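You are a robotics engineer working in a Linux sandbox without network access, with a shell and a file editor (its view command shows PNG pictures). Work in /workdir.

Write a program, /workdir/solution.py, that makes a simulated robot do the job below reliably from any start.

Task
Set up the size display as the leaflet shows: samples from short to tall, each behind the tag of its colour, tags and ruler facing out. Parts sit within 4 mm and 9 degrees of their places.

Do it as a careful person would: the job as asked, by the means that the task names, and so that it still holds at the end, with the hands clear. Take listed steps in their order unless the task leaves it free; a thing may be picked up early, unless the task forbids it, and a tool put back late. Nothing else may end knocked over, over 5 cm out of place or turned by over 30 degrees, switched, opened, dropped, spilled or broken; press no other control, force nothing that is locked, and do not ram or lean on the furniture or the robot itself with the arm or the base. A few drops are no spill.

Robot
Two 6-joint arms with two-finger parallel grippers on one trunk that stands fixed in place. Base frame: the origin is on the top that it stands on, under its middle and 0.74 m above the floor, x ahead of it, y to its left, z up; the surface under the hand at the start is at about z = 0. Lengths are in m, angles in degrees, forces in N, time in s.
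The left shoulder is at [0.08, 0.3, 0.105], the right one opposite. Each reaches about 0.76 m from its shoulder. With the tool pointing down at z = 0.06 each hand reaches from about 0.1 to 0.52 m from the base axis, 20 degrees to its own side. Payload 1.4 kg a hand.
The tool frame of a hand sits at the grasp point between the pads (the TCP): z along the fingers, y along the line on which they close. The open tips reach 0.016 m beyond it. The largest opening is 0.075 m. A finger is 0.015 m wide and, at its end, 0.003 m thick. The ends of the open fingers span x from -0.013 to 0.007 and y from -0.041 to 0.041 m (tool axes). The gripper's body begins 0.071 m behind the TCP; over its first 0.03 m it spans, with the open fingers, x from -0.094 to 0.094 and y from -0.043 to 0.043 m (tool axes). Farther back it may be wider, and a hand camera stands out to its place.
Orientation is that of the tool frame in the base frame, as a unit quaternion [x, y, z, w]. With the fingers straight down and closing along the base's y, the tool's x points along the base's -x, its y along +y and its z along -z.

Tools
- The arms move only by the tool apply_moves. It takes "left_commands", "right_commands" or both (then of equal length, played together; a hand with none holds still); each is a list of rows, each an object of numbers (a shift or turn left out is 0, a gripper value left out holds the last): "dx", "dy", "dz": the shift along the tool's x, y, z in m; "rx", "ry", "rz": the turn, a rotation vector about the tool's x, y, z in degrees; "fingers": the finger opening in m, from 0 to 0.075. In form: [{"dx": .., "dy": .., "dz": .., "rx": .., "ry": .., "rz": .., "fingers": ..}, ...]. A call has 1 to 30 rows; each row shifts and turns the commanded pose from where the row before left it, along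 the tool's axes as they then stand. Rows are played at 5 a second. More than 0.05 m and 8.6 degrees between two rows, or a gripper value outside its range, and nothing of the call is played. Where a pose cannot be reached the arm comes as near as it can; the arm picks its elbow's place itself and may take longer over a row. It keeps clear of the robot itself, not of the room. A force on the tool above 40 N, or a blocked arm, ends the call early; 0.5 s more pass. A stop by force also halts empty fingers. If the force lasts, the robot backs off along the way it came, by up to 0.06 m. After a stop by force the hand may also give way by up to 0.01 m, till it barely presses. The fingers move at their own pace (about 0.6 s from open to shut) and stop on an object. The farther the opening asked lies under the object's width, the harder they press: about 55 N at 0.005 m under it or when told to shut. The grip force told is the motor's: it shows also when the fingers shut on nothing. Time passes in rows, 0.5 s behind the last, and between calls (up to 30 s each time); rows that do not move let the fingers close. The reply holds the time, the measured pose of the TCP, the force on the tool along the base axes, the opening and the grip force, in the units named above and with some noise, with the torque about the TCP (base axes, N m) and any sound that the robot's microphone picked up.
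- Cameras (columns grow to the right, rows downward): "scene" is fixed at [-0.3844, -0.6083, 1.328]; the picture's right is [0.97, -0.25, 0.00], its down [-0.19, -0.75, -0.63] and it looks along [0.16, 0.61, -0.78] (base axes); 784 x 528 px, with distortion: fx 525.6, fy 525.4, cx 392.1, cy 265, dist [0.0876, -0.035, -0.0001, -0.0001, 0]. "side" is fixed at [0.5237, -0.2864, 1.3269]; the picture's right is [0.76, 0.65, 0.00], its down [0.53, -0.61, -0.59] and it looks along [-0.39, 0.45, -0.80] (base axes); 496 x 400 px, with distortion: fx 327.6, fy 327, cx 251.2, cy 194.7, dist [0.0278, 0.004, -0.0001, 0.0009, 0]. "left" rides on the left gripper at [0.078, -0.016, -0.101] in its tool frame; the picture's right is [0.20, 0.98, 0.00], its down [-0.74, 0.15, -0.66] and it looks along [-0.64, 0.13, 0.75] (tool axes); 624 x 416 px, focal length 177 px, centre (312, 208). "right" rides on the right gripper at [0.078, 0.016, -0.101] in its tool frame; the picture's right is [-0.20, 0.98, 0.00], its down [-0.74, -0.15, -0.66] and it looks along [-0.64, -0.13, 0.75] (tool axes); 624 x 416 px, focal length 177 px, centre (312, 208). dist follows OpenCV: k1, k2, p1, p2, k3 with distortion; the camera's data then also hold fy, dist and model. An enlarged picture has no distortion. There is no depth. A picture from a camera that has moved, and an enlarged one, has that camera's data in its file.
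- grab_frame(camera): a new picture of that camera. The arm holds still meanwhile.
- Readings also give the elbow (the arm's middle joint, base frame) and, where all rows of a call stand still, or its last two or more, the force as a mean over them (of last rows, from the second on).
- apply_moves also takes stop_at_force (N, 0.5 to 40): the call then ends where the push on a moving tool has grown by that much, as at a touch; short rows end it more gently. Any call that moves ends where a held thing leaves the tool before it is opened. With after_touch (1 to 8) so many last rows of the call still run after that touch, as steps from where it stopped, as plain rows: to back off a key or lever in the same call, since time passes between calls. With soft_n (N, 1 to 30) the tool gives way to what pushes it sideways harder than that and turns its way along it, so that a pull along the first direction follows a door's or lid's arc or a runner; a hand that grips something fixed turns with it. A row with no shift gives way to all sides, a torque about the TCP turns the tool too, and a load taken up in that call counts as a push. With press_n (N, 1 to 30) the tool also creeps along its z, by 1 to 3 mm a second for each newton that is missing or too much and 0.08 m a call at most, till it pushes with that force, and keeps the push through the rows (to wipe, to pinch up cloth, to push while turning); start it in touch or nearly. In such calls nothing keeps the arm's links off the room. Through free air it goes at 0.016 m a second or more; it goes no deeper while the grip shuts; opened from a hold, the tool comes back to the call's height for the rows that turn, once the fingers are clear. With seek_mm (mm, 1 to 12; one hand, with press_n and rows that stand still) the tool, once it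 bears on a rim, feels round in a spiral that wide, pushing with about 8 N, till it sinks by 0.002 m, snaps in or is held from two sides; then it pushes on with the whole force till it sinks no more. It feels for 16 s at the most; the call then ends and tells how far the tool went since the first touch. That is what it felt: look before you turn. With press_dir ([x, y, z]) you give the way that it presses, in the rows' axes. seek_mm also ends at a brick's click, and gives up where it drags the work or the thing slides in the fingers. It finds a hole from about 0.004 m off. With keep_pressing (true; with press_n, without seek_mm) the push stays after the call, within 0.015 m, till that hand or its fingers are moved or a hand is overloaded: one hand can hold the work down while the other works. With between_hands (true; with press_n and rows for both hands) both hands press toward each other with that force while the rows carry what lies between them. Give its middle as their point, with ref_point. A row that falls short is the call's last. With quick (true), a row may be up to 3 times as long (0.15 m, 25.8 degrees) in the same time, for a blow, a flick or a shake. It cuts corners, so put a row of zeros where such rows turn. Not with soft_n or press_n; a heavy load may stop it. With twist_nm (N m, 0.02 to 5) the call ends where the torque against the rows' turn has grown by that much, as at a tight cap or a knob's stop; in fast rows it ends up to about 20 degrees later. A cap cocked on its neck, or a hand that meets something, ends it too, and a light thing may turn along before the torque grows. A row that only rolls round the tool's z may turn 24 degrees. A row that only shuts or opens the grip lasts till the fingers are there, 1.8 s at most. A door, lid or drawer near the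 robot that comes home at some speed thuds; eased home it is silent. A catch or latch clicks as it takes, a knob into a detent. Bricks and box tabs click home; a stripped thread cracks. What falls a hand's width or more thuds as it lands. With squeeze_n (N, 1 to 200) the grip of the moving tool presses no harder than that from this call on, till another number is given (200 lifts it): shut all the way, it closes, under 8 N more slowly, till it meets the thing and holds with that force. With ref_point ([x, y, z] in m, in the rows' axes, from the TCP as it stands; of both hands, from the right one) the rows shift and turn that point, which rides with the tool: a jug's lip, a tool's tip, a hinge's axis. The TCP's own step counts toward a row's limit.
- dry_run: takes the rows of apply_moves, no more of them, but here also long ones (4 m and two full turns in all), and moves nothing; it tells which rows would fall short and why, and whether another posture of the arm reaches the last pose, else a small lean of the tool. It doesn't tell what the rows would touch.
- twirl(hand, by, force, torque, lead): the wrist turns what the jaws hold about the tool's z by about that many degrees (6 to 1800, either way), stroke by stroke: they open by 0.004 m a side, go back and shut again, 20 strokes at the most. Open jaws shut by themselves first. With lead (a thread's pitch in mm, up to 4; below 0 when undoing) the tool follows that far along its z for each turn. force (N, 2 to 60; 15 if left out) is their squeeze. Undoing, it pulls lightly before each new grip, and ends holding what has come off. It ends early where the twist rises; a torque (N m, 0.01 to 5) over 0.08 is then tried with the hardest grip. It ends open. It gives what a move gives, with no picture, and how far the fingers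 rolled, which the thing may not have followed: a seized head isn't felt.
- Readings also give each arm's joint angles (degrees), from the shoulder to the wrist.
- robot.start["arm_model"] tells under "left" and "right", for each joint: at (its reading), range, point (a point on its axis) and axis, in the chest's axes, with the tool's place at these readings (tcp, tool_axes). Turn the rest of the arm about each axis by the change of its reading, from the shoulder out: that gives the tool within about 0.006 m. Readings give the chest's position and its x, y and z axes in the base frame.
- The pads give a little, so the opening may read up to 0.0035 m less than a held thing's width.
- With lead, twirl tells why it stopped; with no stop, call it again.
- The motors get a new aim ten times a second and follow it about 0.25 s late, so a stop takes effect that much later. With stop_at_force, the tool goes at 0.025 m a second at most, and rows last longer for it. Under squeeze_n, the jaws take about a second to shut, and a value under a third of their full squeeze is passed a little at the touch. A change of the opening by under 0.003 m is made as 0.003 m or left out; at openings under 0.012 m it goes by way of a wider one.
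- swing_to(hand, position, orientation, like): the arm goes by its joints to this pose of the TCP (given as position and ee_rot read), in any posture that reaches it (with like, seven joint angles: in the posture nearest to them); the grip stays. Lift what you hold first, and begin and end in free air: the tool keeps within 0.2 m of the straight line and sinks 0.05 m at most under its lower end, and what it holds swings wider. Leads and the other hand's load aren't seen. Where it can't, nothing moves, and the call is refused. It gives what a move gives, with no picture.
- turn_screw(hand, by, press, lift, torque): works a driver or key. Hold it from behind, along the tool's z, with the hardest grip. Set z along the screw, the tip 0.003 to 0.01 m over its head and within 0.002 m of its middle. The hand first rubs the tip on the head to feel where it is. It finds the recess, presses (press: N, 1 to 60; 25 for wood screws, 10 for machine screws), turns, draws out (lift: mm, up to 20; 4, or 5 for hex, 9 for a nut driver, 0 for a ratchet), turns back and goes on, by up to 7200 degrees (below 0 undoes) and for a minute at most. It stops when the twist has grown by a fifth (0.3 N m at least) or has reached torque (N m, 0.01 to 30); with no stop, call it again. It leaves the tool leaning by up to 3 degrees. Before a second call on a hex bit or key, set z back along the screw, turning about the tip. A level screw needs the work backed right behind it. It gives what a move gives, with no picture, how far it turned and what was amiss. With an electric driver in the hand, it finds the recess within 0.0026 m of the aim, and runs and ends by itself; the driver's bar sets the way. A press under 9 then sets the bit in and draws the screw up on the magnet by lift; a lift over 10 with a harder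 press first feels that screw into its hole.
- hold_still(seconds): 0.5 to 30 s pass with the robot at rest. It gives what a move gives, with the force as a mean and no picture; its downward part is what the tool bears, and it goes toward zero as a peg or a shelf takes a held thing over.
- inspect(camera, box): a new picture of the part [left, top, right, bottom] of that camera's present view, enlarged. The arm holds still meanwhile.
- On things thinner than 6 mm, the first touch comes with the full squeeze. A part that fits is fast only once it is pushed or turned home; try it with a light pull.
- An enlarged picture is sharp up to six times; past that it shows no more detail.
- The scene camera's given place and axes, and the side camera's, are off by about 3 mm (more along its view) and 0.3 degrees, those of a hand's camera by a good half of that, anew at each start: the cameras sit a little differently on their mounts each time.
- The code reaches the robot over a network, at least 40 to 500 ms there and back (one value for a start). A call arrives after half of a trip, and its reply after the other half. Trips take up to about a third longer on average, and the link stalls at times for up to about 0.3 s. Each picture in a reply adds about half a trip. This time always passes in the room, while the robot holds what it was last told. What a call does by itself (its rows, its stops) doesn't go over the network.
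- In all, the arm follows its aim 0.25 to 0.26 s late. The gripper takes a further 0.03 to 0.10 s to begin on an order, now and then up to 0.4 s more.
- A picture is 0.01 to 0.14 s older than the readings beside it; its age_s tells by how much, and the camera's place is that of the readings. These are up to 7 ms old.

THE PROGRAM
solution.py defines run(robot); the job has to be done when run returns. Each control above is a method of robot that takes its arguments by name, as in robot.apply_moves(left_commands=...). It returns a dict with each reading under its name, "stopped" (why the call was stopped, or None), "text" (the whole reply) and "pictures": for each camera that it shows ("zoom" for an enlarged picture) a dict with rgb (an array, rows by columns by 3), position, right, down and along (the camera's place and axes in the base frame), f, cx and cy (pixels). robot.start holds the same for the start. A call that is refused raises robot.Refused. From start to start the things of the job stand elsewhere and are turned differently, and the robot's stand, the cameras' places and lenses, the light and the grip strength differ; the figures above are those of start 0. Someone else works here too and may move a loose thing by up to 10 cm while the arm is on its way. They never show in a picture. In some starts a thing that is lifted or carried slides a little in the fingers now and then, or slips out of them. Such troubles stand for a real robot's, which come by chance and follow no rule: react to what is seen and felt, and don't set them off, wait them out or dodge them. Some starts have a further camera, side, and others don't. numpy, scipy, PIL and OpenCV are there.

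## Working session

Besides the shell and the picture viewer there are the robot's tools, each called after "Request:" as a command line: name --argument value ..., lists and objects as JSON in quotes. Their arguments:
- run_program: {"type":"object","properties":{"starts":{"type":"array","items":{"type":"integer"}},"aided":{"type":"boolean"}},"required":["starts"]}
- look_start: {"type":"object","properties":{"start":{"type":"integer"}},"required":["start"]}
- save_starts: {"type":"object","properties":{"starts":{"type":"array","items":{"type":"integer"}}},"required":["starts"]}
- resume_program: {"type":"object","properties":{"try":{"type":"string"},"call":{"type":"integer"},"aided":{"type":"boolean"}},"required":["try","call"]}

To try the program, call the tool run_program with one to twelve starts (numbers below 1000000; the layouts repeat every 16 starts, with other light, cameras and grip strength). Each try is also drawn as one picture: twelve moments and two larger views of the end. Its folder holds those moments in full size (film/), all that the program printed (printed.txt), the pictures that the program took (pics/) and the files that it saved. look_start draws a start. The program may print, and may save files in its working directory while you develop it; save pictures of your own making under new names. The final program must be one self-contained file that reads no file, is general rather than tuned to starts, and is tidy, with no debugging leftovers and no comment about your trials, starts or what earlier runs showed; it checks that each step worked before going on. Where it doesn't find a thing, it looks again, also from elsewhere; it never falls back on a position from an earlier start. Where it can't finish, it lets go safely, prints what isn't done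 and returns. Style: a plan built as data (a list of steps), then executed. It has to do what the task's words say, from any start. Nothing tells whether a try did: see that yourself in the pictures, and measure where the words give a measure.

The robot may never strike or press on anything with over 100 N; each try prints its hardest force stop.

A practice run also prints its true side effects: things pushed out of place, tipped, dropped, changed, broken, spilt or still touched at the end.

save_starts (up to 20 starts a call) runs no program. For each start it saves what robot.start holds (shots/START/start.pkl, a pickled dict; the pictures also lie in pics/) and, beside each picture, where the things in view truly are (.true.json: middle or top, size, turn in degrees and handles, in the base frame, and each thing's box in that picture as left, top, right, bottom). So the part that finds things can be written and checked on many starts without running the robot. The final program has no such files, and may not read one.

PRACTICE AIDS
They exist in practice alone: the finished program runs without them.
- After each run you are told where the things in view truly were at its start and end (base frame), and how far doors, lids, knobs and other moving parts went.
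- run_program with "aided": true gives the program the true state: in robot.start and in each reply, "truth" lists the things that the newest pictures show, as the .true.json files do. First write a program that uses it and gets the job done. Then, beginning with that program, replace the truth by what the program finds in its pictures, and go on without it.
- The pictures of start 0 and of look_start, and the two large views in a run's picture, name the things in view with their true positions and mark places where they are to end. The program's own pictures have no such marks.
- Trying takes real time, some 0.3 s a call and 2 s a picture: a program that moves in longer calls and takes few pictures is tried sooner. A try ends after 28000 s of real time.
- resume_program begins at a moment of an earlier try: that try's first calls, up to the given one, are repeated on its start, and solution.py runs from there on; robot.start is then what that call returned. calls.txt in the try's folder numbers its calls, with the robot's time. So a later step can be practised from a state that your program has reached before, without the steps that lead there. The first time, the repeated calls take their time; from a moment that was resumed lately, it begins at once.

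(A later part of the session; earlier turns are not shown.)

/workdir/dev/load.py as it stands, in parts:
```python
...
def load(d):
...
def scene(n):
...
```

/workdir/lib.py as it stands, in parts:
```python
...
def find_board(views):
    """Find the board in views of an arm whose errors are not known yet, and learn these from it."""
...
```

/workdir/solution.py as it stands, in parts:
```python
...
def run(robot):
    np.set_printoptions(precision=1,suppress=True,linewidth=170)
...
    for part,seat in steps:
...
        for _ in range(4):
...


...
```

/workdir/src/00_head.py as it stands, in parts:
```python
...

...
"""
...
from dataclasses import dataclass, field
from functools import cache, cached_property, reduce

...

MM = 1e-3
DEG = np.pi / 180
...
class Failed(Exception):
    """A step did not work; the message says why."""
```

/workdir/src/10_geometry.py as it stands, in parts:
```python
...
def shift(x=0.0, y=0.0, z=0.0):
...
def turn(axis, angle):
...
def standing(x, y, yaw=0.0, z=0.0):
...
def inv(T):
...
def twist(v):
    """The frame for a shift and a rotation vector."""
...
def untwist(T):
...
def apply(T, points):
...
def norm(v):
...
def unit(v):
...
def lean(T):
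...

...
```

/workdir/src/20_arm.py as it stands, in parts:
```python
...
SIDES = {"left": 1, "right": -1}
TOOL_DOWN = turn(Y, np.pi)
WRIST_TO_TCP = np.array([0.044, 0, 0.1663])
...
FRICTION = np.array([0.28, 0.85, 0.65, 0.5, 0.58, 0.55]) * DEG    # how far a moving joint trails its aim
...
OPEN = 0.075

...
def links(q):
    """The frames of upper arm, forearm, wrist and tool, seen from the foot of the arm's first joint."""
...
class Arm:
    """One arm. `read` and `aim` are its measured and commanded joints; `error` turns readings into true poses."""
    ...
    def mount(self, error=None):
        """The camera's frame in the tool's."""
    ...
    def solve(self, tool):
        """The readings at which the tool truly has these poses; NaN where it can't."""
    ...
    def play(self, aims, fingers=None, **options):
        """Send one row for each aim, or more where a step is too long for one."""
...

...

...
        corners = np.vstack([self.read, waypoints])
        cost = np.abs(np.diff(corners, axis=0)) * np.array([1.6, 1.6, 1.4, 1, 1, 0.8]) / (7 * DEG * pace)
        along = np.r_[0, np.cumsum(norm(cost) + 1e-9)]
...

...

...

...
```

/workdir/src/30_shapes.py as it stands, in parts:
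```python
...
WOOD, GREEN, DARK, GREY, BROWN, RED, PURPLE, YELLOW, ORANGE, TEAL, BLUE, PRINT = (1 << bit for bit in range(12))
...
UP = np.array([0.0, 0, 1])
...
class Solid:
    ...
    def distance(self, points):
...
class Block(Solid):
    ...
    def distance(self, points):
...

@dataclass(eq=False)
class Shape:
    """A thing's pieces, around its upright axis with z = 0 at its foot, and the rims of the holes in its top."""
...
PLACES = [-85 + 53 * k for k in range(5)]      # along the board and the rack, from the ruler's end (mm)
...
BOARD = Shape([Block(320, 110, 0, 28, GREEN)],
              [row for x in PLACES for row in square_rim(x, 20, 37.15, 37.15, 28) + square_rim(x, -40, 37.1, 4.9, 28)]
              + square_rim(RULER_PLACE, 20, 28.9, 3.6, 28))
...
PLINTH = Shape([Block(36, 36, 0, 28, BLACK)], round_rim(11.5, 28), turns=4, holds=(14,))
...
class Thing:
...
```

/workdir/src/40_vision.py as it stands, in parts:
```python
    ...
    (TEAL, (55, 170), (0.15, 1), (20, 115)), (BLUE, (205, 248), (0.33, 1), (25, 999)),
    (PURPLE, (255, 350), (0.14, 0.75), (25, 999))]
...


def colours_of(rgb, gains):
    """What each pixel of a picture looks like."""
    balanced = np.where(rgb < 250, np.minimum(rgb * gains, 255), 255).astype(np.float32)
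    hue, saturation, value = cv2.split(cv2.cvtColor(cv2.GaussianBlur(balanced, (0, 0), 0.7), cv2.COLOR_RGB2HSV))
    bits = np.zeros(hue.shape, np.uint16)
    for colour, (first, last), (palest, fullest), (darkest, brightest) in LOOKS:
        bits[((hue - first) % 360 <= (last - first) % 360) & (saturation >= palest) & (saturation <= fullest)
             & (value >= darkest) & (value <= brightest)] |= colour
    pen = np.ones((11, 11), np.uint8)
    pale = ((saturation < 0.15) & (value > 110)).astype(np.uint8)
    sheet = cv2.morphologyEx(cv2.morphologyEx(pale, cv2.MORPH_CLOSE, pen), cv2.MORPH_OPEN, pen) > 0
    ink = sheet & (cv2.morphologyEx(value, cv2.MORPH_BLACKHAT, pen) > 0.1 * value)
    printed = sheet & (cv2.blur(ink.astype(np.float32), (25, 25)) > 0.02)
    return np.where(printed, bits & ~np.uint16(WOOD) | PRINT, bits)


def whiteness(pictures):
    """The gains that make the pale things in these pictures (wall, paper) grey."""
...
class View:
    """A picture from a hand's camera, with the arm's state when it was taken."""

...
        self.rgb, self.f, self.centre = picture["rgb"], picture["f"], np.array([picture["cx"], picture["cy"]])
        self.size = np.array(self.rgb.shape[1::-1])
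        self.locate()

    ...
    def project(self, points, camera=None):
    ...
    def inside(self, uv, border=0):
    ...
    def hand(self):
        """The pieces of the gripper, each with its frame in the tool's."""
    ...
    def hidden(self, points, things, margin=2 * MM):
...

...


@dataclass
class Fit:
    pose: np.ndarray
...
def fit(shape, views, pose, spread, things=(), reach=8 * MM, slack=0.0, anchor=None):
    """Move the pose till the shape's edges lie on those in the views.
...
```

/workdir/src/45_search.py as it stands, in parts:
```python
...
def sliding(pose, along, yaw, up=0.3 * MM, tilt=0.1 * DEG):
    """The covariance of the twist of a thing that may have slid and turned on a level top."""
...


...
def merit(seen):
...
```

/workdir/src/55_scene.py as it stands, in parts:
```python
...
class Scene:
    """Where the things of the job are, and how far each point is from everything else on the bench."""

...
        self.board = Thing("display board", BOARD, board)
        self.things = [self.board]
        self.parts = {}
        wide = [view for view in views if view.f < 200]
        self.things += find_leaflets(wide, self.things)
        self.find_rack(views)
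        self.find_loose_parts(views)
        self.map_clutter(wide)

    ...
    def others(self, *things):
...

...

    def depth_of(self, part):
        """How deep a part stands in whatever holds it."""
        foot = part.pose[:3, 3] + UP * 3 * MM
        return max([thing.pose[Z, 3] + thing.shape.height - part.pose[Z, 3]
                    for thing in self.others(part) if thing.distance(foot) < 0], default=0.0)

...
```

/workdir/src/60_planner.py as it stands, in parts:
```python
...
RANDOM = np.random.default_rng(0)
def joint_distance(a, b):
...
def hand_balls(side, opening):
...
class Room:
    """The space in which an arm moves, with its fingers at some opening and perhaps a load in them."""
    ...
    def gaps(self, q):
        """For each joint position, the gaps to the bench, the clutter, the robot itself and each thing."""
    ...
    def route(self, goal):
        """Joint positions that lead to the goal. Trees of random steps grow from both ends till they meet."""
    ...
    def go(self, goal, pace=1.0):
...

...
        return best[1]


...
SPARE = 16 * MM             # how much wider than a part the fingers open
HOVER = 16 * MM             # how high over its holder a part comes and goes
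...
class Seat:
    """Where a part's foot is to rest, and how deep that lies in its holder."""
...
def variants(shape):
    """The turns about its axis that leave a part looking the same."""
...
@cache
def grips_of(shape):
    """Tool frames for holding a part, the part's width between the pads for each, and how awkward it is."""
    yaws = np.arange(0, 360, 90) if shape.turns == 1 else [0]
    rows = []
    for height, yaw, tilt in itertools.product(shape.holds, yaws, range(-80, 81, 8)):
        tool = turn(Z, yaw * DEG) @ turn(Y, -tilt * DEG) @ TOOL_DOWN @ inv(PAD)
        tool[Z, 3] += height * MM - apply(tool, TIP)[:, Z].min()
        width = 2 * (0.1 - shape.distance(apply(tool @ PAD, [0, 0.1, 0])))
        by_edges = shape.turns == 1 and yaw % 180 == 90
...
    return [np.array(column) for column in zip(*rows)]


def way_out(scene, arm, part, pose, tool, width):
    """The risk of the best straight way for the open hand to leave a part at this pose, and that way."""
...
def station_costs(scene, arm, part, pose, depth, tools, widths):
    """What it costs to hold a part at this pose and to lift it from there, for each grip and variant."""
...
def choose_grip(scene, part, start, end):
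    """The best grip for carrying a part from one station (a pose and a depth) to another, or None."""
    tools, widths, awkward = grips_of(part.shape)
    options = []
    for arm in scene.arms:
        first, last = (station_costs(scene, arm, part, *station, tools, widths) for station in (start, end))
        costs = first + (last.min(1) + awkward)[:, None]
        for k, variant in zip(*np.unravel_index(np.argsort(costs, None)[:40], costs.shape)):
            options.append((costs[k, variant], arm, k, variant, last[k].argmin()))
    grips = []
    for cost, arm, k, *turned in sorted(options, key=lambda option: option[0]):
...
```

```bash
cd /workdir; export OMP_NUM_THREADS=1
python3 - <<'E'
p='src/00_head.py';s=open(p).read()
s=s.replace("import cached_property, reduce","import cache, cached_property, reduce")
open(p,'w').write(s)

p='src/10_geometry.py';s=open(p).read()
s+='''

def spread_in(pose, deviations):
    """The covariance of a pose's twist, given six standard deviations in the frame that the pose is seen from."""
    back = pose[:3, :3].T
    carry = np.block([[back, -back @ np.cross(np.eye(3), pose[:3, 3])], [np.zeros((3, 3)), back]])
    return carry @ np.diag(np.square(deviations)) @ carry.T
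'''
open(p,'w').write(s)

p='src/20_arm.py';s=open(p).read()
s=s.replace("LOWEST = np.array([-146, -85, 5, -86, -85, -115]) * DEG","LOWEST = np.array([-146, -86, 4, -87, -86, -116.5]) * DEG")
s=s.replace("HIGHEST = np.array([146, 115, 172, 86, 85, 115]) * DEG","HIGHEST = np.array([146, 116, 173, 87, 86, 116.5]) * DEG")
s=s.replace("OPEN = 0.075","STIFFNESS = np.array([80, 80, 80, 10, 10, 10])      # N m per radian\nOPEN = 0.075")
a=s.index("    def travel(")
s=s[:a]+'''    def follow(self, path, **options):
        """Pass through these joint positions, a row each, with the aim ahead by the joints' friction, and stop."""
        if np.isnan(path).any():
            raise Failed(f"the {self.hand} arm cannot reach")
        lag, aims = np.clip((self.aim - self.read) / FRICTION, -1, 1), []
        for q, step in zip(path, np.diff(path, axis=0, prepend=self.read[None])):
            lag = np.clip(lag + step / (0.02 * DEG), -1, 1)
            aims.append(q + lag * FRICTION)
        return self.play(aims + aims[-1:], **options)

    def travel(self, waypoints, pace=1.0, **options):
        """Go through these joint positions, easing in and out."""
        corners = np.vstack([self.read, waypoints])
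        cost = np.abs(np.diff(corners, axis=0)) * np.array([1.6, 1.6, 1.4, 1, 1, 0.8]) / (7 * DEG * pace)
        along = np.r_[0, np.cumsum(norm(cost) + 1e-9)]
        t = np.linspace(0, 1, int(along[-1] * 1.3) + 4)[1:]
        eased = along[-1] * (t - 0.45 * np.sin(2 * np.pi * t) / np.pi)
        return self.follow(np.stack([np.interp(eased, along, joint) for joint in corners.T], -1), **options)

    def glide(self, tool, speed=0.03):
        """Go straight to a pose nearby."""
        start = self.tool(self.read)
        step = untwist(inv(start) @ tool)
        t = np.linspace(0, 1, int(max(norm(step[:3]), 0.15 * norm(step[3:])) / (0.2 * speed)) + 4)[1:]
        return self.follow(self.solve(start @ twist(np.sin(t * np.pi / 2)[:, None] * step)))

    def give(self, q, point, force):
        """How far the joints' aims must lie beyond q for a point of the tool to push with this force."""
        moved = apply(self.tool(q + 1e-6 * np.eye(6)), [point])[:, 0] - apply(self.tool(q), point)
        return np.asarray(force) @ moved.T / 1e-6 / STIFFNESS

    def set_fingers(self, opening, **options):
        return self.play([self.aim], opening, **options)
'''
open(p,'w').write(s)

p='src/45_search.py';s=open(p).read()
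s=s.replace('''    axes = np.kron(np.eye(2), pose[:3, :3])
    return axes.T @ np.diag(np.square([along, along, up, tilt, tilt, yaw])) @ axes
''','''    return spread_in(shift(*-pose[:3, 3]) @ pose, [along, along, up, tilt, tilt, yaw])
''')
open(p,'w').write(s)

p='src/30_shapes.py';s=open(p).read()
s=s.replace('@dataclass\nclass Shape:','@dataclass(eq=False)\nclass Shape:')
open(p,'w').write(s)

p='src/40_vision.py';s=open(p).read()
s=s.replace('''    def __init__(self, arm, picture):
        self.arm, self.q, self.pull, self.width = arm, arm.read, arm.aim - arm.read, arm.width
''','''    def __init__(self, arm, picture=BLANK, q=None):
        self.arm, self.q, self.pull, self.width = arm, arm.read if q is None else q, arm.aim - arm.read, arm.width
''')
s=s.replace('''def colours_of(''','''BLANK = {"rgb": np.zeros((416, 624, 3), np.uint8), "f": 177.0, "cx": 312.0, "cy": 208.0}


def colours_of(''').replace('(25, 999))]\n\n\nBLANK','(25, 999))]\nBLANK')
s=s.replace('''@dataclass
class Fit:''','''def look(arm, points=None):
    """A new view from the arm's camera: all of it, or the part around these points, enlarged."""
    if points is None:
        return View(arm, arm.robot.grab_frame(camera=arm.hand)["pictures"][arm.hand])
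    whole = View(arm)
    uv = np.clip(whole.project(points), 0, whole.size)
    size = 2 * np.ceil(np.clip((np.ptp(uv, axis=0) + 12) / [6, 4], 20, 104).max()) * np.array([3, 2])
    corner = np.clip((uv.min(0) + uv.max(0) - size) // 2, 0, whole.size - size)
    return View(arm, arm.robot.inspect(camera=arm.hand, box=[int(v) for v in (*corner, *corner + size)])["pictures"]["zoom"])


@dataclass
class Fit:''')
open(p,'w').write(s)

p='src/55_scene.py';s=open(p).read()
s=s.replace('''    def __init__(self, views, board):
''','''    def __init__(self, arms, views, board):
        self.arms = arms
''')
s=s.replace('''    def depth_of(self''','''    def move(self, thing, pose):
        """Give a thing a new pose, along with whatever stands in it."""
        for other in self.others(thing):
            if other.shape.holds and thing.distance(other.pose[:3, 3] + UP * 3 * MM) < 0:
                self.move(other, pose @ inv(thing.pose) @ other.pose)
        thing.pose = pose

    def depth_of(self''')
open(p,'w').write(s)

p='src/60_planner.py';s=open(p).read()
s=s.replace("def grips_of(shape):","@cache\ndef grips_of(shape):")
s=s.replace('''        rows.append((tool, round(width, 4), (tilt / 70) ** 2 + 0.5 * by_edges))
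''','''        balls = hand_balls(1, width + SPARE)
        if (shape.distance(apply(tool, balls[:, :3])) - balls[:, 3]).min() > 5 * MM:
            rows.append((tool, round(width, 4), (tilt / 70) ** 2 + 0.5 * by_edges))
''')
s=s.replace("np.argsort(costs, None)[:20]","np.argsort(costs, None)[:40]")
s=s.replace('''        return self.arm.travel(self.route(goal), pace=pace)
''','''        if np.isnan(goal).any():
            raise Failed(f"the {self.arm.hand} arm cannot reach")
        return self.arm.travel(self.route(goal), pace)

    def vantage(self, points, near, far, used=()):
        """A roomy joint position, unlike the used ones, from which the camera has a slanting view of the points."""
        middle, count = points.mean(0), 3000
        spots = middle + RANDOM.uniform([-far, -far, 0.05], [far, far, 0.22], (count, 3))
        q = self.arm.solve(standing(*spots.T[:2], RANDOM.uniform(-np.pi, np.pi, count), spots[:, Z])
                           @ turn(Y, RANDOM.uniform(-55, 35, count) * DEG) @ TOOL_DOWN)
        q = q[np.isfinite(q).all(-1)]
        cameras = self.arm.tool(q) @ self.arm.mount()
        rays = middle - cameras[:, :3, 3]
        slant, ahead = np.arccos(-unit(rays)[:, Z]), np.sum(unit(rays) * cameras[:, :3, Z], -1)
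        q = q[(norm(rays) > near) & (norm(rays) < far) & (slant > 25 * DEG) & (slant < 58 * DEG) & (ahead > 0.75)][:120]
        best = (0.0, None)
        for position in q[self.gaps(q).min(-1) > 30 * MM] if len(q) else ():
            view = View(self.arm, q=position)
            seen = view.inside(view.project(points), 10) & ~view.hidden(points, self.things)
            fresh = min([joint_distance(position, other) for other in used] + [0.3])
            best = max(best, (seen.mean() ** 2 * fresh, position), key=lambda pair: pair[0])
        return best[1]
''')
open(p,'w').write(s)
E
cat > src/70_worker.py <<'E'
# ---------------------------------------------------------------- the skills

POCKET_DEPTH, HOLE_DEPTH, RULER_DEPTH, TAG_DEPTH = 10 * MM, 20 * MM, 20 * MM, 12 * MM
SQUEEZE = 25      # N


def raised(yaw, side=0.0, roll=0.0):
    """Joint positions with the hand drawn in, high above everything on the bench."""
    return np.array([yaw, -30, 90, 85, side, roll]) * DEG


def around(thing, room):
    """The corners of a box round a thing."""
    return np.vstack([apply(thing.pose, thing.shape.corners) + room * np.array(way) for way in np.vstack([np.eye(3), -np.eye(3)])])


class Worker:
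    def __init__(self, robot):
        self.arms = [Arm(robot, hand) for hand in SIDES]
        self.scene, self.views = None, []

    def survey(self):
        """Sweep the bench with both cameras, learn the arms' errors from the board, and find the things."""
        for arm in self.arms:
            up = arm.solve(shift(z=0.03) @ arm.tool())
            arm.travel([up if np.isfinite(up).all() else arm.read, raised(arm.read[0] / DEG)], fingers=0.012)
        for arm in self.arms:
            views = []
            for way in (1, -1):
                for yaw in range(-80, 101, 30)[::way]:
                    arm.travel([raised(yaw * arm.side, -15 * way * arm.side, 90 * way * arm.side)])
                    views.append(look(arm))
                    views += [View(arm, arm.robot.inspect(camera=arm.hand, box=[left, 0, left + 312, 208])["pictures"]["zoom"])
                              for left in (0, 312)]
            arm.travel([raised(60 * arm.side)])
            arm.gains = whiteness([view.rgb for view in views[::3]])
            self.views += views
        self.scene = Scene(self.arms, self.views, find_board(self.views))

    def calibrate(self):
        """Look at the board from postures like those of the work, and set the arms' errors and the scene right."""
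        board = self.scene.board
        top = apply(board.pose, [row[0] for row in BOARD.rims[::5]])
        for arm in self.arms:
            room, used = Room(self.scene, arm, arm.opening), []
            for _ in range(7):
                q = room.vantage(top, 0.17, 0.3, used)
                if q is not None:
                    room.go(q)
                    used.append(q)
                    self.views.append(look(arm, around(board, 0.01)))
            self.park(arm)
        pose = calibrate(self.views, board.pose, 10 * MM, things=self.scene.others(board))
        self.scene = Scene(self.arms, self.views, calibrate(self.views, pose, 4 * MM, things=self.scene.others(board)))

    def park(self, arm):
        if joint_distance(arm.read, raised(60 * arm.side)) > 0.02:
            Room(self.scene, arm, arm.opening).go(raised(60 * arm.side))

    def relocate(self, thing, view, reach=10 * MM):
        """Correct the pose of a resting thing by a near view; gives how far it was off."""
        seen = fit(thing.shape, [view], thing.pose,
                   sliding(thing.pose, reach, 6 * DEG if thing.shape.turns else 1e-4, 3 * MM, 0.4 * DEG),
                   self.scene.others(thing), reach)
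        print("   see", thing.name, round(seen.support, 2), seen.count, (untwist(inv(thing.pose) @ seen.pose) / [MM, MM, MM, DEG, DEG, DEG]).round(1))
        if merit(seen) < 0.35:
            raise Failed(f"the {thing.name} is not where it was")
        off = norm(seen.pose[:3, 3] - thing.pose[:3, 3])
        self.scene.move(thing, seen.pose)
        return off

    def measure_grip(self, part, grip, view, things=()):
        """Correct how the part sits in the hand."""
        held = inv(grip.tool)
        spread = spread_in(held, [3 * MM, 2 * MM, 3 * MM, 0.6 * DEG, 1.5 * DEG, 0.8 * DEG])
        seen = fit(part.shape, [view], view.tool @ held, spread, things, 6 * MM)
        print("   held", round(seen.support, 2), seen.count, (untwist(inv(view.tool) @ seen.pose @ grip.tool) / [MM, MM, MM, DEG, DEG, DEG]).round(1))
        if merit(seen) < 0.35:
            raise Failed(f"the {part.name} is not in the hand")
        grip.tool = inv(seen.pose) @ view.tool

    def take(self, part, grip):
        arm, opening = grip.arm, grip.width + SPARE
        for other in self.arms:
            if other is not arm:
                self.park(other)
        if arm.opening > opening:
            arm.set_fingers(opening)
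        for _ in range(3):
            tool = part.pose @ grip.tool
            way = way_out(self.scene, arm, part, part.pose, tool, grip.width)[1]
            if way is None:
                raise Failed(f"no room to take the {part.name}")
            Room(self.scene, arm, arm.opening).go(arm.solve(shift(*way) @ tool))
            if arm.opening < opening:
                arm.set_fingers(opening)
            if self.relocate(part, look(arm, around(part, 0.025))) < 7 * MM:
                break
        tool, depth = part.pose @ grip.tool, self.scene.depth_of(part)
        arm.glide(shift(*way * 0.75) @ tool)
        arm.glide(tool)
        print("   land", (untwist(inv(tool) @ arm.tool()) / [MM, MM, MM, DEG, DEG, DEG]).round(1))
        arm.set_fingers(0, squeeze_n=SQUEEZE)
        print("   width", arm.width, grip.width)
        if abs(arm.width - grip.width + 1.5 * MM) > 4 * MM:
            raise Failed(f"the fingers did not close on the {part.name}")
        arm.glide(shift(z=depth + HOVER) @ arm.tool(arm.read))
        part.pose = arm.tool() @ inv(grip.tool)
        self.measure_grip(part, grip, look(arm, around(part, 0.012)), self.scene.others(part))

    def bring(self, part, grip, seat):
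        """Carry the part to above its seat; gives the seat turned the way that suits the arm."""
        arm = grip.arm
        costs = station_costs(self.scene, arm, part, seat.pose, seat.depth, grip.tool[None], np.array([grip.width]))[0]
        seat = Seat(seat.holder, seat.local @ variants(part.shape)[costs.argmin()], seat.depth)
        room = Room(self.scene, arm, grip.width, apply(inv(grip.tool), part.shape.skin), [part])
        room.go(arm.solve(shift(z=seat.depth + HOVER) @ seat.pose @ grip.tool))
        return seat

    def sight(self, part, grip, seat, room):
        """Measure the seat's holder and the part in the hand in one picture."""
        arm = grip.arm
        part.pose = arm.tool() @ inv(grip.tool)
        view = look(arm, np.vstack([around(part, 0.008), around(Thing("seat", PLINTH, seat.pose), room)]))
        self.measure_grip(part, grip, view, self.scene.others(part))
        part.pose = view.tool @ inv(grip.tool)
        self.relocate(seat.holder, view, 6 * MM)
        part.pose = view.tool @ inv(grip.tool)

    def release(self, part, grip):
        arm = grip.arm
        part.pose = arm.tool() @ inv(grip.tool)
        arm.play([arm.read, arm.read])
        arm.set_fingers(grip.width + SPARE)
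        tool = arm.tool(arm.read)
        way = way_out(self.scene, arm, part, part.pose, shift(z=2 * MM) @ tool, grip.width)[1]
        arm.glide(shift(*UP * 0.03 if way is None else way) @ tool, 0.05)
E
cat > dev/exp1.py <<'E'
U=np.array([MM]*3+[DEG]*3)
def off(part,grip,seat): return untwist(inv(shift(z=seat.depth)@seat.pose)@grip.arm.tool()@inv(grip.tool))/U
def rim(seat): return shift(z=seat.depth)@seat.pose
def peck(W,part,grip,seat,err):
    a=grip.arm;R=rim(seat)@shift(*err)
    a.glide(R@shift(z=.003)@grip.tool);a.glide(R@shift(z=-.004)@grip.tool,.008)
def seek(W,part,grip,seat,err):
    a=grip.arm;R=rim(seat)@shift(*err)
    a.glide(R@shift(z=.003)@grip.tool);a.glide(R@shift(z=-.0005)@grip.tool,.008)
    r=a.play([a.aim]*2,press_n=8,seek_mm=4,press_dir=[float(v) for v in links(a.aim)[-1][:3,:3].T@-UP]);print('     ',[ (k,v) for k,v in r.items() if not k.startswith(('left_','right_','chest')) and k not in('text','truth','pictures','clock') and 'joints allow' not in k])
    T=a.tool();a.robot.swing_to(hand=a.hand,position=r[a.hand+'_position'],orientation=r[a.hand+'_ee_rot']) if 0 else None
    a.aim=a.read.copy()
def leaned(W,part,grip,seat,err):
    a=grip.arm;R=rim(seat)@shift(*err);sh=part.shape
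    if sh.turns==4: c=np.array([18,18,0])*MM;ln=np.array([1,1,0])*5*DEG;d=np.array([1,1,0])*2*MM
    elif sh.turns==0: c=np.array([11,0,0])*MM;ln=np.array([1,0,0])*7*DEG;d=np.array([1,0,0])*2*MM
    else: c=sh.solids[0].half*[1,1,0];ln=np.array([6,2,0])*DEG;d=np.array([3,1.2,0])*MM
    best=None
    for k in range(4):
        s=np.array([[1,1,1],[-1,1,1],[1,-1,1],[-1,-1,1]][k]);M=turn(Z,k*np.pi/2)[:3,:3]
        cc,ll,dd=(M@v if sh.turns==0 else s*v for v in (c,ln,d))
        P=lambda u,z,f,cc=cc,ll=ll,dd=dd:R@twist(np.r_[cc-u*dd+UP*z,np.cross(UP,ll)*f])@shift(*-cc)@grip.tool
        risk=Room(W.scene,a,grip.width,ignore=[part]).risk(a.solve(np.array([P(1,.004,1),P(0,-.002,1)]))).sum()
        if best is None or risk<best[0]: best=(risk,P,cc,dd)
    _,P,cc,dd=best
    a.glide(P(1,.004,1));a.glide(P(1,.003,1));print('      pre',(apply(inv(R)@a.tool()@inv(grip.tool),cc)-cc+dd)/MM)
    pt=apply(inv(grip.tool),cc);q=a.solve(P(1,0,1));side=R[:3,:3]@unit(np.sign(dd) if sh.turns else dd)
    path=[a.solve(P(1,z,1)) for z in np.linspace(.003,-.0015,5)[1:]]
    path+=[a.solve(P(1-t,-.0015-.002*t,1))+a.give(q,pt,side*2.0*t) for t in np.linspace(0,1,11)[1:]]
    a.follow(np.array(path));print('      mid',(apply(inv(R)@a.tool()@inv(grip.tool),cc)-cc)/MM)
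    path=[a.solve(P(0,-.0035-.003*t,1-t))+a.give(q,pt,side*2.0*(1-t)) for t in np.linspace(0,1,9)[1:]]
    a.play(np.array(path)+(a.aim-a.solve(P(0,-.0035,1))-a.give(q,pt,side*2.0)))
def run(robot):
    np.set_printoptions(precision=1,suppress=True,linewidth=170)
    W=Worker(robot);W.survey();W.calibrate();S=W.scene;B=S.board;P=S.parts
    print([a.error[:6]/DEG for a in W.arms])
    k=2;first=[t for t in P.values() if t.shape is PLINTH]
    steps=[(min(first,key=lambda t:abs(norm(t.pose[:2,3]-[.06,.3])-.33)),Seat(B,shift(PLACES[k]*MM,.02,.028-POCKET_DEPTH),POCKET_DEPTH)),
           (P['match case'],Seat(B,shift(PLACES[k]*MM,.02,.056-POCKET_DEPTH-HOLE_DEPTH),HOLE_DEPTH)),
           (P['ruler'],Seat(B,shift(-.135,.02,.028-RULER_DEPTH),RULER_DEPTH)),(P['match case tag'],Seat(B,shift(PLACES[k]*MM,-.04,.028-TAG_DEPTH),TAG_DEPTH))]
    for part,seat in steps:
        grip=choose_grip(S,part,(part.pose,S.depth_of(part)),(seat.pose,seat.depth));print(part.name,grip and (grip.arm.hand,grip.width,round(lean(grip.tool@TOOL_DOWN)/DEG)))
        if grip is None: continue
        a=grip.arm;W.take(part,grip);seat=W.bring(part,grip,seat);W.sight(part,grip,seat,.05)
        trials=[(peck,0),(peck,0),(peck,0),(leaned,0),(leaned,1),(leaned,1),(leaned,0)]
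        for f,e in trials:
            a.glide(shift(z=seat.depth+.006)@seat.pose@grip.tool);W.sight(part,grip,seat,.02)
            err=np.r_[RANDOM.choice([-1,1],2)*e*.7*MM,0];f(W,part,grip,seat,err);o=off(part,grip,seat);print('  ==',f.__name__,err[:2]/MM,o,'IN' if o[2]<-2 else 'out')
            a.glide(shift(z=.009-o[2]*MM)@a.tool(a.read)) if (f,e)!=trials[-1] or trials.pop(0) is None else None
            if o[2]<-2 and f is leaned and e==0 and len(trials)<6: break
        a.glide(shift(z=seat.depth+.006)@seat.pose@grip.tool)
        for _ in range(4):
            leaned(W,part,grip,seat,np.zeros(3))
            if off(part,grip,seat)[2]<-2: break
            a.glide(shift(z=seat.depth+.006)@seat.pose@grip.tool)
        a.glide(shift(z=-.008)@seat.pose@grip.tool,.015);print('  home',off(part,grip,seat));W.sight(part,grip,seat,.02);print('  home',off(part,grip,seat))
        W.release(part,grip);W.relocate(part,look(a,around(part,.025)))
E
python3 - <<'E'
s=open('/workdir/dev/exp1.py').read()
s=s.replace("""            a.glide(shift(z=.009-o[2]*MM)@a.tool(a.read)) if (f,e)!=trials[-1] or trials.pop(0) is None else None
            if o[2]<-2 and f is leaned and e==0 and len(trials)<6: break
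""","""            a.glide(shift(z=.006-o[2]*MM)@a.tool(a.read))
""")
open('/workdir/dev/exp1.py','w').write(s)
E
python3 build.py dev/exp1.py dev/hook.py; cd dev; python3 t_plan.py 8 | cut -c1-400; python3 - <<'E'
from load import *
S=pickle.load(open(f'/workdir/tmp/fake0.pkl','rb'));import time
for a in S.arms:
    R=Room(S,a,.012);used=[];t0=time.time()
    for i in range(7):
        q=R.vantage(apply(S.board.pose,[r[0] for r in BOARD.rims[::5]]),.17,.3,used)
        if q is not None: used.append(q)
    print(np.round(np.array(used)/DEG),time.time()-t0)
E
```

```text
1334 lines
8 l t-16 c1.5 12 | l t+0 c2.4 22 | l t-8 c2.8 24 | l t-16 c1.7 22 | l t-32 c2.4 12 | l t+8 c1.2 43 | l t-24 c0.9 13 | l t-16 c0.8 22 | l t-16 c0.9 42 | l t-24 c0.8 43 | l t+24 c4.9 24 | l t-8 c2.8 23 | l t+8 c2.7 42 | l t-32 c2.4 32 | l t+8 c3.8 33 | l t+8 c5.5 42   29s
[[ -71.  -28.  136.   76.   26.  -78.]
 [ -16.  -13.  108.   75.    5.   26.]
 [ -53.   14.   84.   85.   28.   97.]
 [ -50.   23.   74.   80.    5. -111.]
 [ -70.  -20.  114.   70.   43.   69.]
 [ -42.  -38.  134.   62.   32.   52.]
 [   1.   12.   85.   73.  -20.  -68.]] 1.143815517425537
[[ 50.  46.  34.  86.   2.   2.]
 [ 66.  16.  86.  65. -23. -61.]
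 [ 57.  23.  85.  73.  14.  98.]
 [ 79.  37.  56.  60. -20. -35.]
 [ 32.  41.  55.  84.  36. -90.]
 [ 85.  16.  86.  69. -19. 115.]
 [ 74.  37.  61.  81.  -7.  95.]] 0.41751551628112793
```

Request:
run_program --starts '[48,49,57,61]' --aided true

```text
start 48: the program ran to its end; ended at 312 s after 159 calls; force stops 0; side effects: none; picture: runs/014_start48/film.png
truly, at the start (base frame, m): display board middle [0.307, 0.172, 0.014], turned -88.0 degrees; short ruler middle [0.207, 0.309, 0.087], turned -90.0 degrees; plinth middle [0.12, 0.539, 0.014], turned -10.0 degrees; key light middle [0.228, -0.188, 0.027], turned 173.0 degrees; size tag middle [0.207, 0.1, 0.032], turned -90.0 degrees; plinth middle [0.123, 0.42, 0.014], turned 108.0 degrees; pill capsule middle [0.407, 0.087, 0.034], turned 175.0 degrees; size tag middle [0.206, 0.259, 0.032], turned -90.0 degrees; plinth middle [0.382, 0.455, 0.014], turned 6.0 degrees; match case middle [0.144, -0.083, 0.042], turned 52.0 degrees; size tag middle [0.207, 0.047, 0.032], turned -90.0 degrees; plinth middle [0.42, 0.171, 0.014], turned -148.0 degrees; monocular middle [0.096, 0.068, 0.05], turned -26.0 degrees; size tag middle [0.206, 0.206, 0.032], turned -90.0 degrees; plinth middle [0.222, 0.436, 0.014], turned -36.0 degrees; penlight middle [0.321, -0.04, 0.066], turned -91.0 degrees
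truly, at the end (base frame, m): display board middle [0.307, 0.172, 0.014], turned -88.0 degrees; short ruler middle [0.207, 0.309, 0.087], turned -90.0 degrees; plinth middle [0.12, 0.539, 0.014], turned -10.0 degrees; key light middle [0.228, -0.188, 0.027], turned 173.0 degrees; size tag middle [0.207, 0.1, 0.032], turned -90.0 degrees; plinth middle [0.123, 0.42, 0.014], turned 108.0 degrees; pill capsule middle [0.407, 0.087, 0.034], turned 175.0 degrees; size tag middle [0.206, 0.259, 0.032], turned -90.0 degrees; plinth middle [0.382, 0.455, 0.014], turned 6.0 degrees; match case middle [0.144, -0.083, 0.042], turned 52.0 degrees; size tag middle [0.207, 0.047, 0.032], turned -90.0 degrees; plinth middle [0.42, 0.171, 0.014], turned -148.0 degrees; monocular middle [0.096, 0.068, 0.05], turned -26.0 degrees; size tag middle [0.206, 0.206, 0.032], turned -90.0 degrees; plinth middle [0.222, 0.436, 0.014], turned -36.0 degrees; penlight middle [0.321, -0.04, 0.066], turned -91.0 degrees
  tags [0.8 0.4 0.5 0.7 0.6] [0. 0. 0. 0. 0.] 0.72
  tray 0.75
   key light [0.65]
   pill capsule [0.8, 0.32, 0.32, 0.31]
   match case [0.89, 0.32, 0.2, 0.13]
   monocular [0.77, 0.06, 0.04, 0.04]
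   penlight [0.87, 0.25, 0.21, 0.11, 0.04]
   plinths [0.81, 0.67, 0.67, 0.52, 0.34, 0.3, 0.28, 0.27, 0.26, 0.25, 0.24, 0.22, 0.15, 0.14]
  tray 0.82
   key light [0.72, 0.1]
   pill capsule [0.89, 0.35, 0.33, 0.26]
   match case [0.92, 0.31, 0.22, 0.12]
   monocular [0.83, 0.08, 0.03, 0.02]
   penlight [0.8, 0.24, 0.21, 0.18, 0.08]
   plinths [0.76, 0.61, 0.59, 0.51, 0.42, 0.4, 0.27, 0.24, 0.24, 0.19, 0.18, 0.17, 0.15, 0.1]
[array([ 0.2,  0.7,  0.1,  0.1, -0.8,  1.1]), array([ 0.4,  0.3, -0. , -0.4, -1.1, -0.8])]
Traceback (most recent call last):
  File "solution.py", line 1415, in run
    try: _run(L)
         ~~~~^^^
  File "solution.py", line 1376, in run
    (P['ruler'],Seat(B,shift(-.135,.02,.028-RULER_DEPTH),RULER_DEPTH)),(P['match case tag'],Seat(B,shift(PLACES[k]*MM,-.04,.028-TAG_DEPTH),TAG_DEPTH))]
     ~^^^^^^^^^
KeyError: 'ruler'

start 49: the program ran to its end; ended at 571 s after 299 calls; force stops 0; side effects: size ruler is still touched; picture: runs/014_start49/film.png
truly, at the start (base frame, m): display board middle [0.332, 0.163, 0.014], turned -92.0 degrees; short ruler middle [0.218, 0.257, 0.087], turned -87.0 degrees; plinth middle [0.299, 0.47, 0.014], turned 0.0 degrees; key light middle [0.156, 0.129, 0.027], turned -115.0 degrees; size tag middle [0.229, 0.048, 0.032], turned -87.0 degrees; plinth middle [0.259, 0.381, 0.014], turned -133.0 degrees; pill capsule middle [0.439, 0.05, 0.034], turned 150.0 degrees; size tag middle [0.22, 0.207, 0.032], turned -87.0 degrees; plinth middle [0.486, 0.405, 0.014], turned -150.0 degrees; match case middle [0.104, 0.029, 0.042], turned 151.0 degrees; size tag middle [0.232, -0.005, 0.032], turned -87.0 degrees; plinth middle [0.458, 0.484, 0.014], turned -67.0 degrees; monocular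 middle [0.16, -0.067, 0.05], turned -153.0 degrees; size tag middle [0.223, 0.154, 0.032], turned -87.0 degrees; plinth middle [0.201, 0.477, 0.014], turned 88.0 degrees; penlight middle [0.308, -0.122, 0.066], turned -108.0 degrees
truly, at the end (base frame, m): display board middle [0.332, 0.163, 0.014], turned -92.0 degrees; short ruler middle [0.356, 0.294, 0.123], turned -92.0 degrees; plinth middle [0.35, 0.141, 0.034], turned -2.0 degrees; key light middle [0.156, 0.129, 0.027], turned -115.0 degrees; size tag middle [0.229, 0.048, 0.032], turned -87.0 degrees; plinth middle [0.259, 0.381, 0.014], turned -133.0 degrees; pill capsule middle [0.439, 0.05, 0.034], turned 150.0 degrees; size tag middle [0.22, 0.207, 0.032], turned -87.0 degrees; plinth middle [0.486, 0.405, 0.014], turned -150.0 degrees; match case middle [0.35, 0.141, 0.072], turned -166.0 degrees; size tag middle [0.232, -0.005, 0.032], turned -87.0 degrees; plinth middle [0.458, 0.484, 0.014], turned -67.0 degrees; monocular middle [0.16, -0.067, 0.05], turned -153.0 degrees; size tag middle [0.223, 0.154, 0.032], turned -87.0 degrees; plinth middle [0.201, 0.477, 0.014], turned 88.0 degrees; penlight middle [0.308, -0.122, 0.066], turned -108.0 degrees
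1 -0.5  0.3 -0.  -0.2 -0. ]
  == peck [0. 0.] [-0.5  3.  -0.9  0.2  0.   0.2] out
   held 0.98 43 [-0.3 -0.   0.1 -0.1  0.2  0. ]
   see display board 1.0 143 [-0.2  0.3 -0.  -0.   0.1 -0. ]
  == peck [0. 0.] [ 0.8  2.7 -0.7 -0.1 -0.2  0. ] out
   held 0.98 43 [-0.2  0.   0.4 -0.1  0.1  0. ]
   see display board 1.0 138 [ 0.9 -1.  -0.2 -0.1  0.  -0.1]
  == peck [0. 0.] [ 1.   1.3 -1.  -0.  -0.1  0.1] out
   held 0.95 42 [ 0.2 -0.1 -0.2 -0.  -0.1  0. ]
   see display board 1.0 143 [-0.5  0.2  0.3  0.  -0.  -0.1]
      pre [-0.9 -0.7 -0.2]
      mid [ 1.3  6.4 -4.3]
  == leaned [0. 0.] [ 2.5  1.4 -5.6 -1.1  0.2 -0.1] IN
   held 0.91 40 [-0.8 -0.   0.8 -0.1  0.3  0. ]
   see display board 1.0 141 [ 0.1  0.2 -0.5  0.1  0.   0. ]
      pre [ 0.7 -0.9  2.5]
      mid [-0.2  7.3 -4.2]
  == leaned [ 0.7 -0.7] [ 2.7  1.5 -5.8 -0.5  0.2 -0.3] IN
   held 0.95 42 [-0.1 -0.   0.1 -0.1 -0.2  0. ]
   see display board 1.0 140 [ 0.2 -0.5 -0.1 -0.1  0.   0. ]
      pre [0.2 1.6 1.6]
      mid [-0.5  7.8 -0.9]
  == leaned [-0.7 -0.7] [-1.1 10.3 -1.4  0.3  0.6 -0.2] out
   held 0.91 40 [-0.1  0.1  0.2  0.  -0.  -0. ]
   see display board 1.0 141 [-0.1  0.4  0.2 -0.  -0.  -0.1]
      pre [-0.6  2.9 -0.8]
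      mid [-0.4  6.  -1.7]
  == leaned [0. 0.] [-0.4  9.5 -1.6  0.3  0.5 -0.5] out
      pre [-0.8 -0.4  0.4]
      mid [ 0.   5.4 -6.5]
  home [  0.5  -0.1 -20.1  -0.    0.2   0.2]
   held 0.87 20 [-0.4  0.2  0.3 -0.  -0.2  0. ]
   see display board 1.0 116 [ 0.2 -0.2 -0.5 -0.   0.   0.1]
  home [  1.1  -0.7 -19.8  -0.2   0.1   0.1]
   see match case 0.83 39 [-0.5  1.4  2.6  0.  -0.1 -0. ]
ruler ('left', np.float64(0.028), 8)
   see ruler 0.89 56 [-0.8  1.7  0.  -0.2  0.2 -0.1]
   land [-1.6 -3.2  2.1  0.5  0.3 -0.3]
   width 0.0272 0.028
   held 1.0 37 [ 0.2 -0.4 -0.3 -0.4  0.4  0.1]
   held 0.53 20 [ 0.2 -0.2 -0.  -0.1  0.2  0. ]
Traceback (most recent call last):
  File "solution.py", line 1415, in run
    try: _run(L)
         ~~~~^^^
  File "solution.py", line 1380, in run
    a=grip.arm;W.take(part,grip);seat=W.bring(part,grip,seat);W.sight(part,grip,seat,.05)
                                                              ~~~~~~~^^^^^^^^^^^^^^^^^^^^
  File "solution.py", line 1322, in sight
    self.measure_grip(part, grip, view, self.scene.others(part))
    ~~~~~~~~~~~~~~~~~^^^^^^^^^^^^^^^^^^^^^^^^^^^^^^^^^^^^^^^^^^^
  File "solution.py", line 1276, in measure_grip
    raise Failed(f"the {part.name} is not in the hand")
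<run_path>.Failed: the ruler is not in the hand

start 57: the program ran to its end; ended at 533 s after 286 calls; force stops 0; side effects: size sample2 is still touched; picture: runs/014_start57/film.png
truly, at the start (base frame, m): display board middle [0.4, 0.33, 0.014], turned -90.0 degrees; short ruler middle [0.271, 0.538, 0.087], turned -85.0 degrees; plinth middle [0.483, 0.555, 0.014], turned 19.0 degrees; key light middle [0.483, 0.003, 0.027], turned 6.0 degrees; size tag middle [0.289, 0.33, 0.032], turned -85.0 degrees; plinth middle [0.365, 0.654, 0.014], turned -171.0 degrees; pill capsule middle [0.313, -0.032, 0.034], turned 72.0 degrees; size tag middle [0.274, 0.488, 0.032], turned -85.0 degrees; plinth middle [0.41, 0.561, 0.014], turned -94.0 degrees; match case middle [0.465, 0.084, 0.042], turned -130.0 degrees; size tag middle [0.294, 0.277, 0.032], turned -85.0 degrees; plinth middle [0.188, 0.614, 0.014], turned -133.0 degrees; monocular middle [0.493, 0.263, 0.05], turned 32.0 degrees; size tag middle [0.279, 0.436, 0.032], turned -85.0 degrees; plinth middle [0.2, 0.321, 0.014], turned 125.0 degrees; penlight middle [0.318, 0.106, 0.066], turned -80.0 degrees
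truly, at the end (base frame, m): display board middle [0.4, 0.33, 0.014], turned -90.0 degrees; short ruler middle [0.271, 0.538, 0.087], turned -85.0 degrees; plinth middle [0.483, 0.555, 0.014], turned 19.0 degrees; key light middle [0.483, 0.003, 0.027], turned 6.0 degrees; size tag middle [0.289, 0.33, 0.032], turned -85.0 degrees; pill capsule middle [0.313, -0.032, 0.034], turned 72.0 degrees; size tag middle [0.274, 0.488, 0.032], turned -85.0 degrees; plinth middle [0.41, 0.561, 0.014], turned -94.0 degrees; match case middle [0.418, 0.312, 0.062], turned -100.0 degrees; size tag middle [0.294, 0.277, 0.032], turned -85.0 degrees; plinth middle [0.45, 0.306, 0.042], turned 151.0 degrees; monocular middle [0.493, 0.263, 0.05], turned 32.0 degrees; size tag middle [0.279, 0.436, 0.032], turned -85.0 degrees; plinth middle [0.2, 0.321, 0.014], turned 125.0 degrees; penlight middle [0.318, 0.106, 0.066], turned -80.0 degrees; size tag middle [0.284, 0.383, 0.032], turned -85.0 degrees
   held 0.85 41 [ 2.5  0.8  0.   0.   0.8 -0. ]
   held 0.71 34 [ 0.3  0.  -0.2 -0.2 -0.   0.1]
   see display board 1.0 249 [-2.3  0.7  1.   0.2  0.2 -0. ]
   held 0.73 35 [-0.  -0.2 -0.2 -0.2 -0.   0.1]
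   see display board 1.0 132 [ 2.1 -0.3 -0.9 -0.  -0.2 -0.1]
  == peck [0. 0.] [-1.3  3.9  7.8 -0.  -0.4  0.2] out
   held 0.79 38 [ 0.1  0.  -0.  -0.2  0.3  0.1]
   see display board 1.0 141 [-0.3  1.   0.8  0.1 -0.  -0. ]
  == peck [0. 0.] [-0.   3.3  7.  -0.1 -0.8  0.4] out
   held 0.83 40 [ 0.7 -0.1 -1.   0.   0.5 -0. ]
   see display board 1.0 141 [ 0.2 -0.2 -0.   0.1  0.1  0.1]
  == peck [0. 0.] [ 3.3  1.4  7.6 -0.6 -1.   0.5] out
   held 0.65 34 [ 2.1 -0.2  1.  -0.3  0.8  0.2]
   see display board 0.99 144 [-1.1 -0.1  0.2 -0.1  0.1  0.1]
      pre [-0.1  4.4  4.6]
      mid [-14.5   3.9   2.2]
  == leaned [0. 0.] [-7.7  2.8 -0.3 -0.5  0.   0.7] out
   held 0.6 31 [ 0.7 -0.4 -1.   0.3  0.1 -0.2]
   see display board 0.98 135 [-0.4 -0.  -0.3  0.1  0.1 -0.2]
      pre [-1.   5.1  1.1]
      mid [-20.4   7.4  -6.9]
  == leaned [ 0.7 -0.7] [-2.5  1.5 -2.5 -0.5 -0.5  0.6] IN
   held 0.6 31 [-0.2 -0.1 -0.7 -0.1  0.3  0.1]
   see display board 0.98 134 [ 1.   0.2  0.1 -0.   0.  -0.2]
      pre [-1.1  5.9 -0.1]
      mid [-20.6   6.6  -8.1]
  == leaned [ 0.7 -0.7] [-3.   1.7 -1.6 -0.2 -0.4  0.6] out
   held 0.56 29 [-0.3  0.  -1.5  0.1  0.5 -0.1]
   see display board 0.98 133 [-0.4 -0.4  0.1 -0.1 -0.2  0.2]
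      pre [-0.4  6.   0.8]
      mid [-19.1   8.8  -8.7]
  == leaned [0. 0.] [-3.5  3.2 -1.5 -0.2 -0.5  0.7] out
      pre [-0.3  5.4  1.6]
      mid [-19.8   6.6  -7.7]
      pre [-0.9  5.7  3.3]
      mid [-20.6   9.3  -7.4]
  home [ -2.1   3.7 -26.2   0.2   0.5  -0.1]
   held 0.64 16 [-0.7  0.2 -1.1 -0.   0.2  0. ]
Traceback (most recent call last):
  File "solution.py", line 1415, in run
    try: _run(L)
         ~~~~^^^
  File "solution.py", line 1391, in run
    a.glide(shift(z=-.008)@seat.pose@grip.tool,.015);print('  home',off(part,grip,seat));W.sight(part,grip,seat,.02);print('  home',off(part,grip,seat))
                                                                                         ~~~~~~~^^^^^^^^^^^^^^^^^^^^
  File "solution.py", line 1322, in sight
    self.measure_grip(part, grip, view, self.scene.others(part))
    ~~~~~~~~~~~~~~~~~^^^^^^^^^^^^^^^^^^^^^^^^^^^^^^^^^^^^^^^^^^^
  File "solution.py", line 1276, in measure_grip
    raise Failed(f"the {part.name} is not in the hand")
<run_path>.Failed: the match case is not in the hand

start 61: the program ran to its end; ended at 551 s after 249 calls; force stops 0; side effects: size sample2 is still touched; picture: runs/014_start61/film.png
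truly, at the start (base frame, m): display board middle [0.411, 0.255, 0.014], turned -92.0 degrees; short ruler middle [0.257, 0.415, 0.087], turned -90.0 degrees; plinth middle [0.387, 0.541, 0.014], turned 50.0 degrees; key light middle [0.272, -0.066, 0.027], turned -146.0 degrees; size tag middle [0.255, 0.206, 0.032], turned -90.0 degrees; plinth middle [0.4, 0.458, 0.014], turned 146.0 degrees; pill capsule middle [0.315, 0.295, 0.034], turned 74.0 degrees; size tag middle [0.255, 0.365, 0.032], turned -90.0 degrees; plinth middle [0.186, 0.394, 0.014], turned -20.0 degrees; match case middle [0.191, 0.177, 0.042], turned 142.0 degrees; size tag middle [0.255, 0.153, 0.032], turned -90.0 degrees; plinth middle [0.333, 0.628, 0.014], turned 71.0 degrees; monocular middle [0.28, 0.087, 0.05], turned 76.0 degrees; size tag middle [0.255, 0.312, 0.032], turned -90.0 degrees; plinth middle [0.212, 0.507, 0.014], turned 20.0 degrees; penlight middle [0.355, 0.055, 0.066], turned -90.0 degrees
truly, at the end (base frame, m): display board middle [0.411, 0.255, 0.014], turned -92.0 degrees; short ruler middle [0.257, 0.415, 0.087], turned -90.0 degrees; plinth middle [0.387, 0.541, 0.014], turned 50.0 degrees; key light middle [0.272, -0.066, 0.027], turned -146.0 degrees; size tag middle [0.255, 0.206, 0.032], turned -90.0 degrees; plinth middle [0.43, 0.233, 0.038], turned -2.0 degrees; pill capsule middle [0.315, 0.295, 0.034], turned 74.0 degrees; size tag middle [0.255, 0.365, 0.032], turned -90.0 degrees; plinth middle [0.186, 0.394, 0.014], turned -20.0 degrees; match case middle [0.429, 0.233, 0.096], turned -129.0 degrees; size tag middle [0.255, 0.153, 0.032], turned -90.0 degrees; plinth middle [0.333, 0.628, 0.014], turned 71.0 degrees; monocular middle [0.28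, 0.087, 0.05], turned 76.0 degrees; size tag middle [0.255, 0.312, 0.032], turned -90.0 degrees; plinth middle [0.212, 0.507, 0.014], turned 20.0 degrees; penlight middle [0.355, 0.055, 0.066], turned -90.0 degrees
.1 -0.1 -0.3  0.   0.1 -0.2]
   see display board 0.97 59 [-0.2 -0.2 -0.4 -0.1 -0.1  0.1]
  == peck [0. 0.] [ 1.  -1.3 -1.4 -0.3 -0.3  0.4] out
   held 0.91 61 [ 0.  -0.   0.  -0.1 -0.1  0. ]
   see display board 0.98 59 [-0.2  0.2  0.3  0.1 -0.   0.1]
      pre [ 2.1 -1.6  1.7]
      mid [ 2.2  3.  -3.2]
  == leaned [0. 0.] [ 5.8  3.5 -2.3  0.3  0.1  0.7] IN
   held 0.96 64 [-0.   0.1  0.1  0.  -0.   0.1]
   see display board 0.98 63 [-0.6 -1.5 -0.5 -0.2  0.1 -0.1]
      pre [-2.3 -0.1  4.7]
      mid [ 1.9  2.6 -2.9]
  == leaned [-0.7 -0.7] [ 5.2  3.1 -1.3 -0.1  0.2  0.4] out
   held 0.9 60 [-0.1  0.   0.1 -0.1  0.2  0.1]
   see display board 0.98 55 [-0.3 -0.   0.1 -0.  -0.   0.1]
      pre [ 1.2 -1.7  2.1]
      mid [ 7.7  3.5 -1.2]
  == leaned [0.7 0.7] [ 6.6  4.3 -1.6 -0.   0.1  0.4] out
   held 0.91 61 [ 0.1 -0.  -0.   0.1 -0.1  0. ]
   see display board 0.98 60 [ 0.  -0.3 -0.1 -0.   0.  -0.1]
      pre [ 2.6 -2.3  1.3]
      mid [ 0.4  3.9 -2.6]
  == leaned [0. 0.] [ 1.1  3.1 -2.3 -0.   1.1 -0. ] IN
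      pre [ 0.5 -0.3  3.7]
      mid [ 6.1  3.1 -0.8]
      pre [ 1.2 -1.9  2.9]
      mid [ 6.5  3.7 -0.7]
      pre [ 3.1 -1.6  2.3]
      mid [ 5.   3.1 -0.8]
      pre [ 1.2 -1.7  3.7]
      mid [ 7.8  4.7 -0.9]
  home [-2.   2.5 -2.1  0.2  0.6  0.3]
   held 0.94 63 [ 0.  -0.  -0.2 -0.1  0.1  0. ]
   see display board 1.0 62 [ 2.1  1.7 -0.5  0.1 -0.2 -0. ]
  home [-0.4  0.3 -1.6 -0.1  0.5  0.3]
   see plinth 2 0.5 39 [ 0.3 -2.1 -2.2 -0.   0.   0.7]
match case ('left', np.float64(0.0288), 8)
   see match case 0.7 44 [ 0.5 -2.4 -2.8 -0.1 -0.1 -0. ]
   land [-0.1  1.8 -3.1  0.2 -0.2  0.3]
   width 0.0281 0.0288
   held 0.86 37 [ 1.2 -0.5  1.2  0.4 -1.  -0.1]
   held 0.81 34 [-0.8  0.3  1.2 -0.1  0.4  0. ]
   see display board 1.0 223 [-1.7  0.6  0.7  0.2  0.2  0.1]
   held 0.56 24 [-0.8 -0.6  1.3 -0.1  0.3  0. ]
Traceback (most recent call last):
  File "solution.py", line 1415, in run
    try: _run(L)
         ~~~~^^^
  File "solution.py", line 1383, in run
    a.glide(shift(z=seat.depth+.006)@seat.pose@grip.tool);W.sight(part,grip,seat,.02)
                                                          ~~~~~~~^^^^^^^^^^^^^^^^^^^^
  File "solution.py", line 1322, in sight
    self.measure_grip(part, grip, view, self.scene.others(part))
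    ~~~~~~~~~~~~~~~~~^^^^^^^^^^^^^^^^^^^^^^^^^^^^^^^^^^^^^^^^^^^
  File "solution.py", line 1276, in measure_grip
    raise Failed(f"the {part.name} is not in the hand")
<run_path>.Failed: the match case is not in the hand
```

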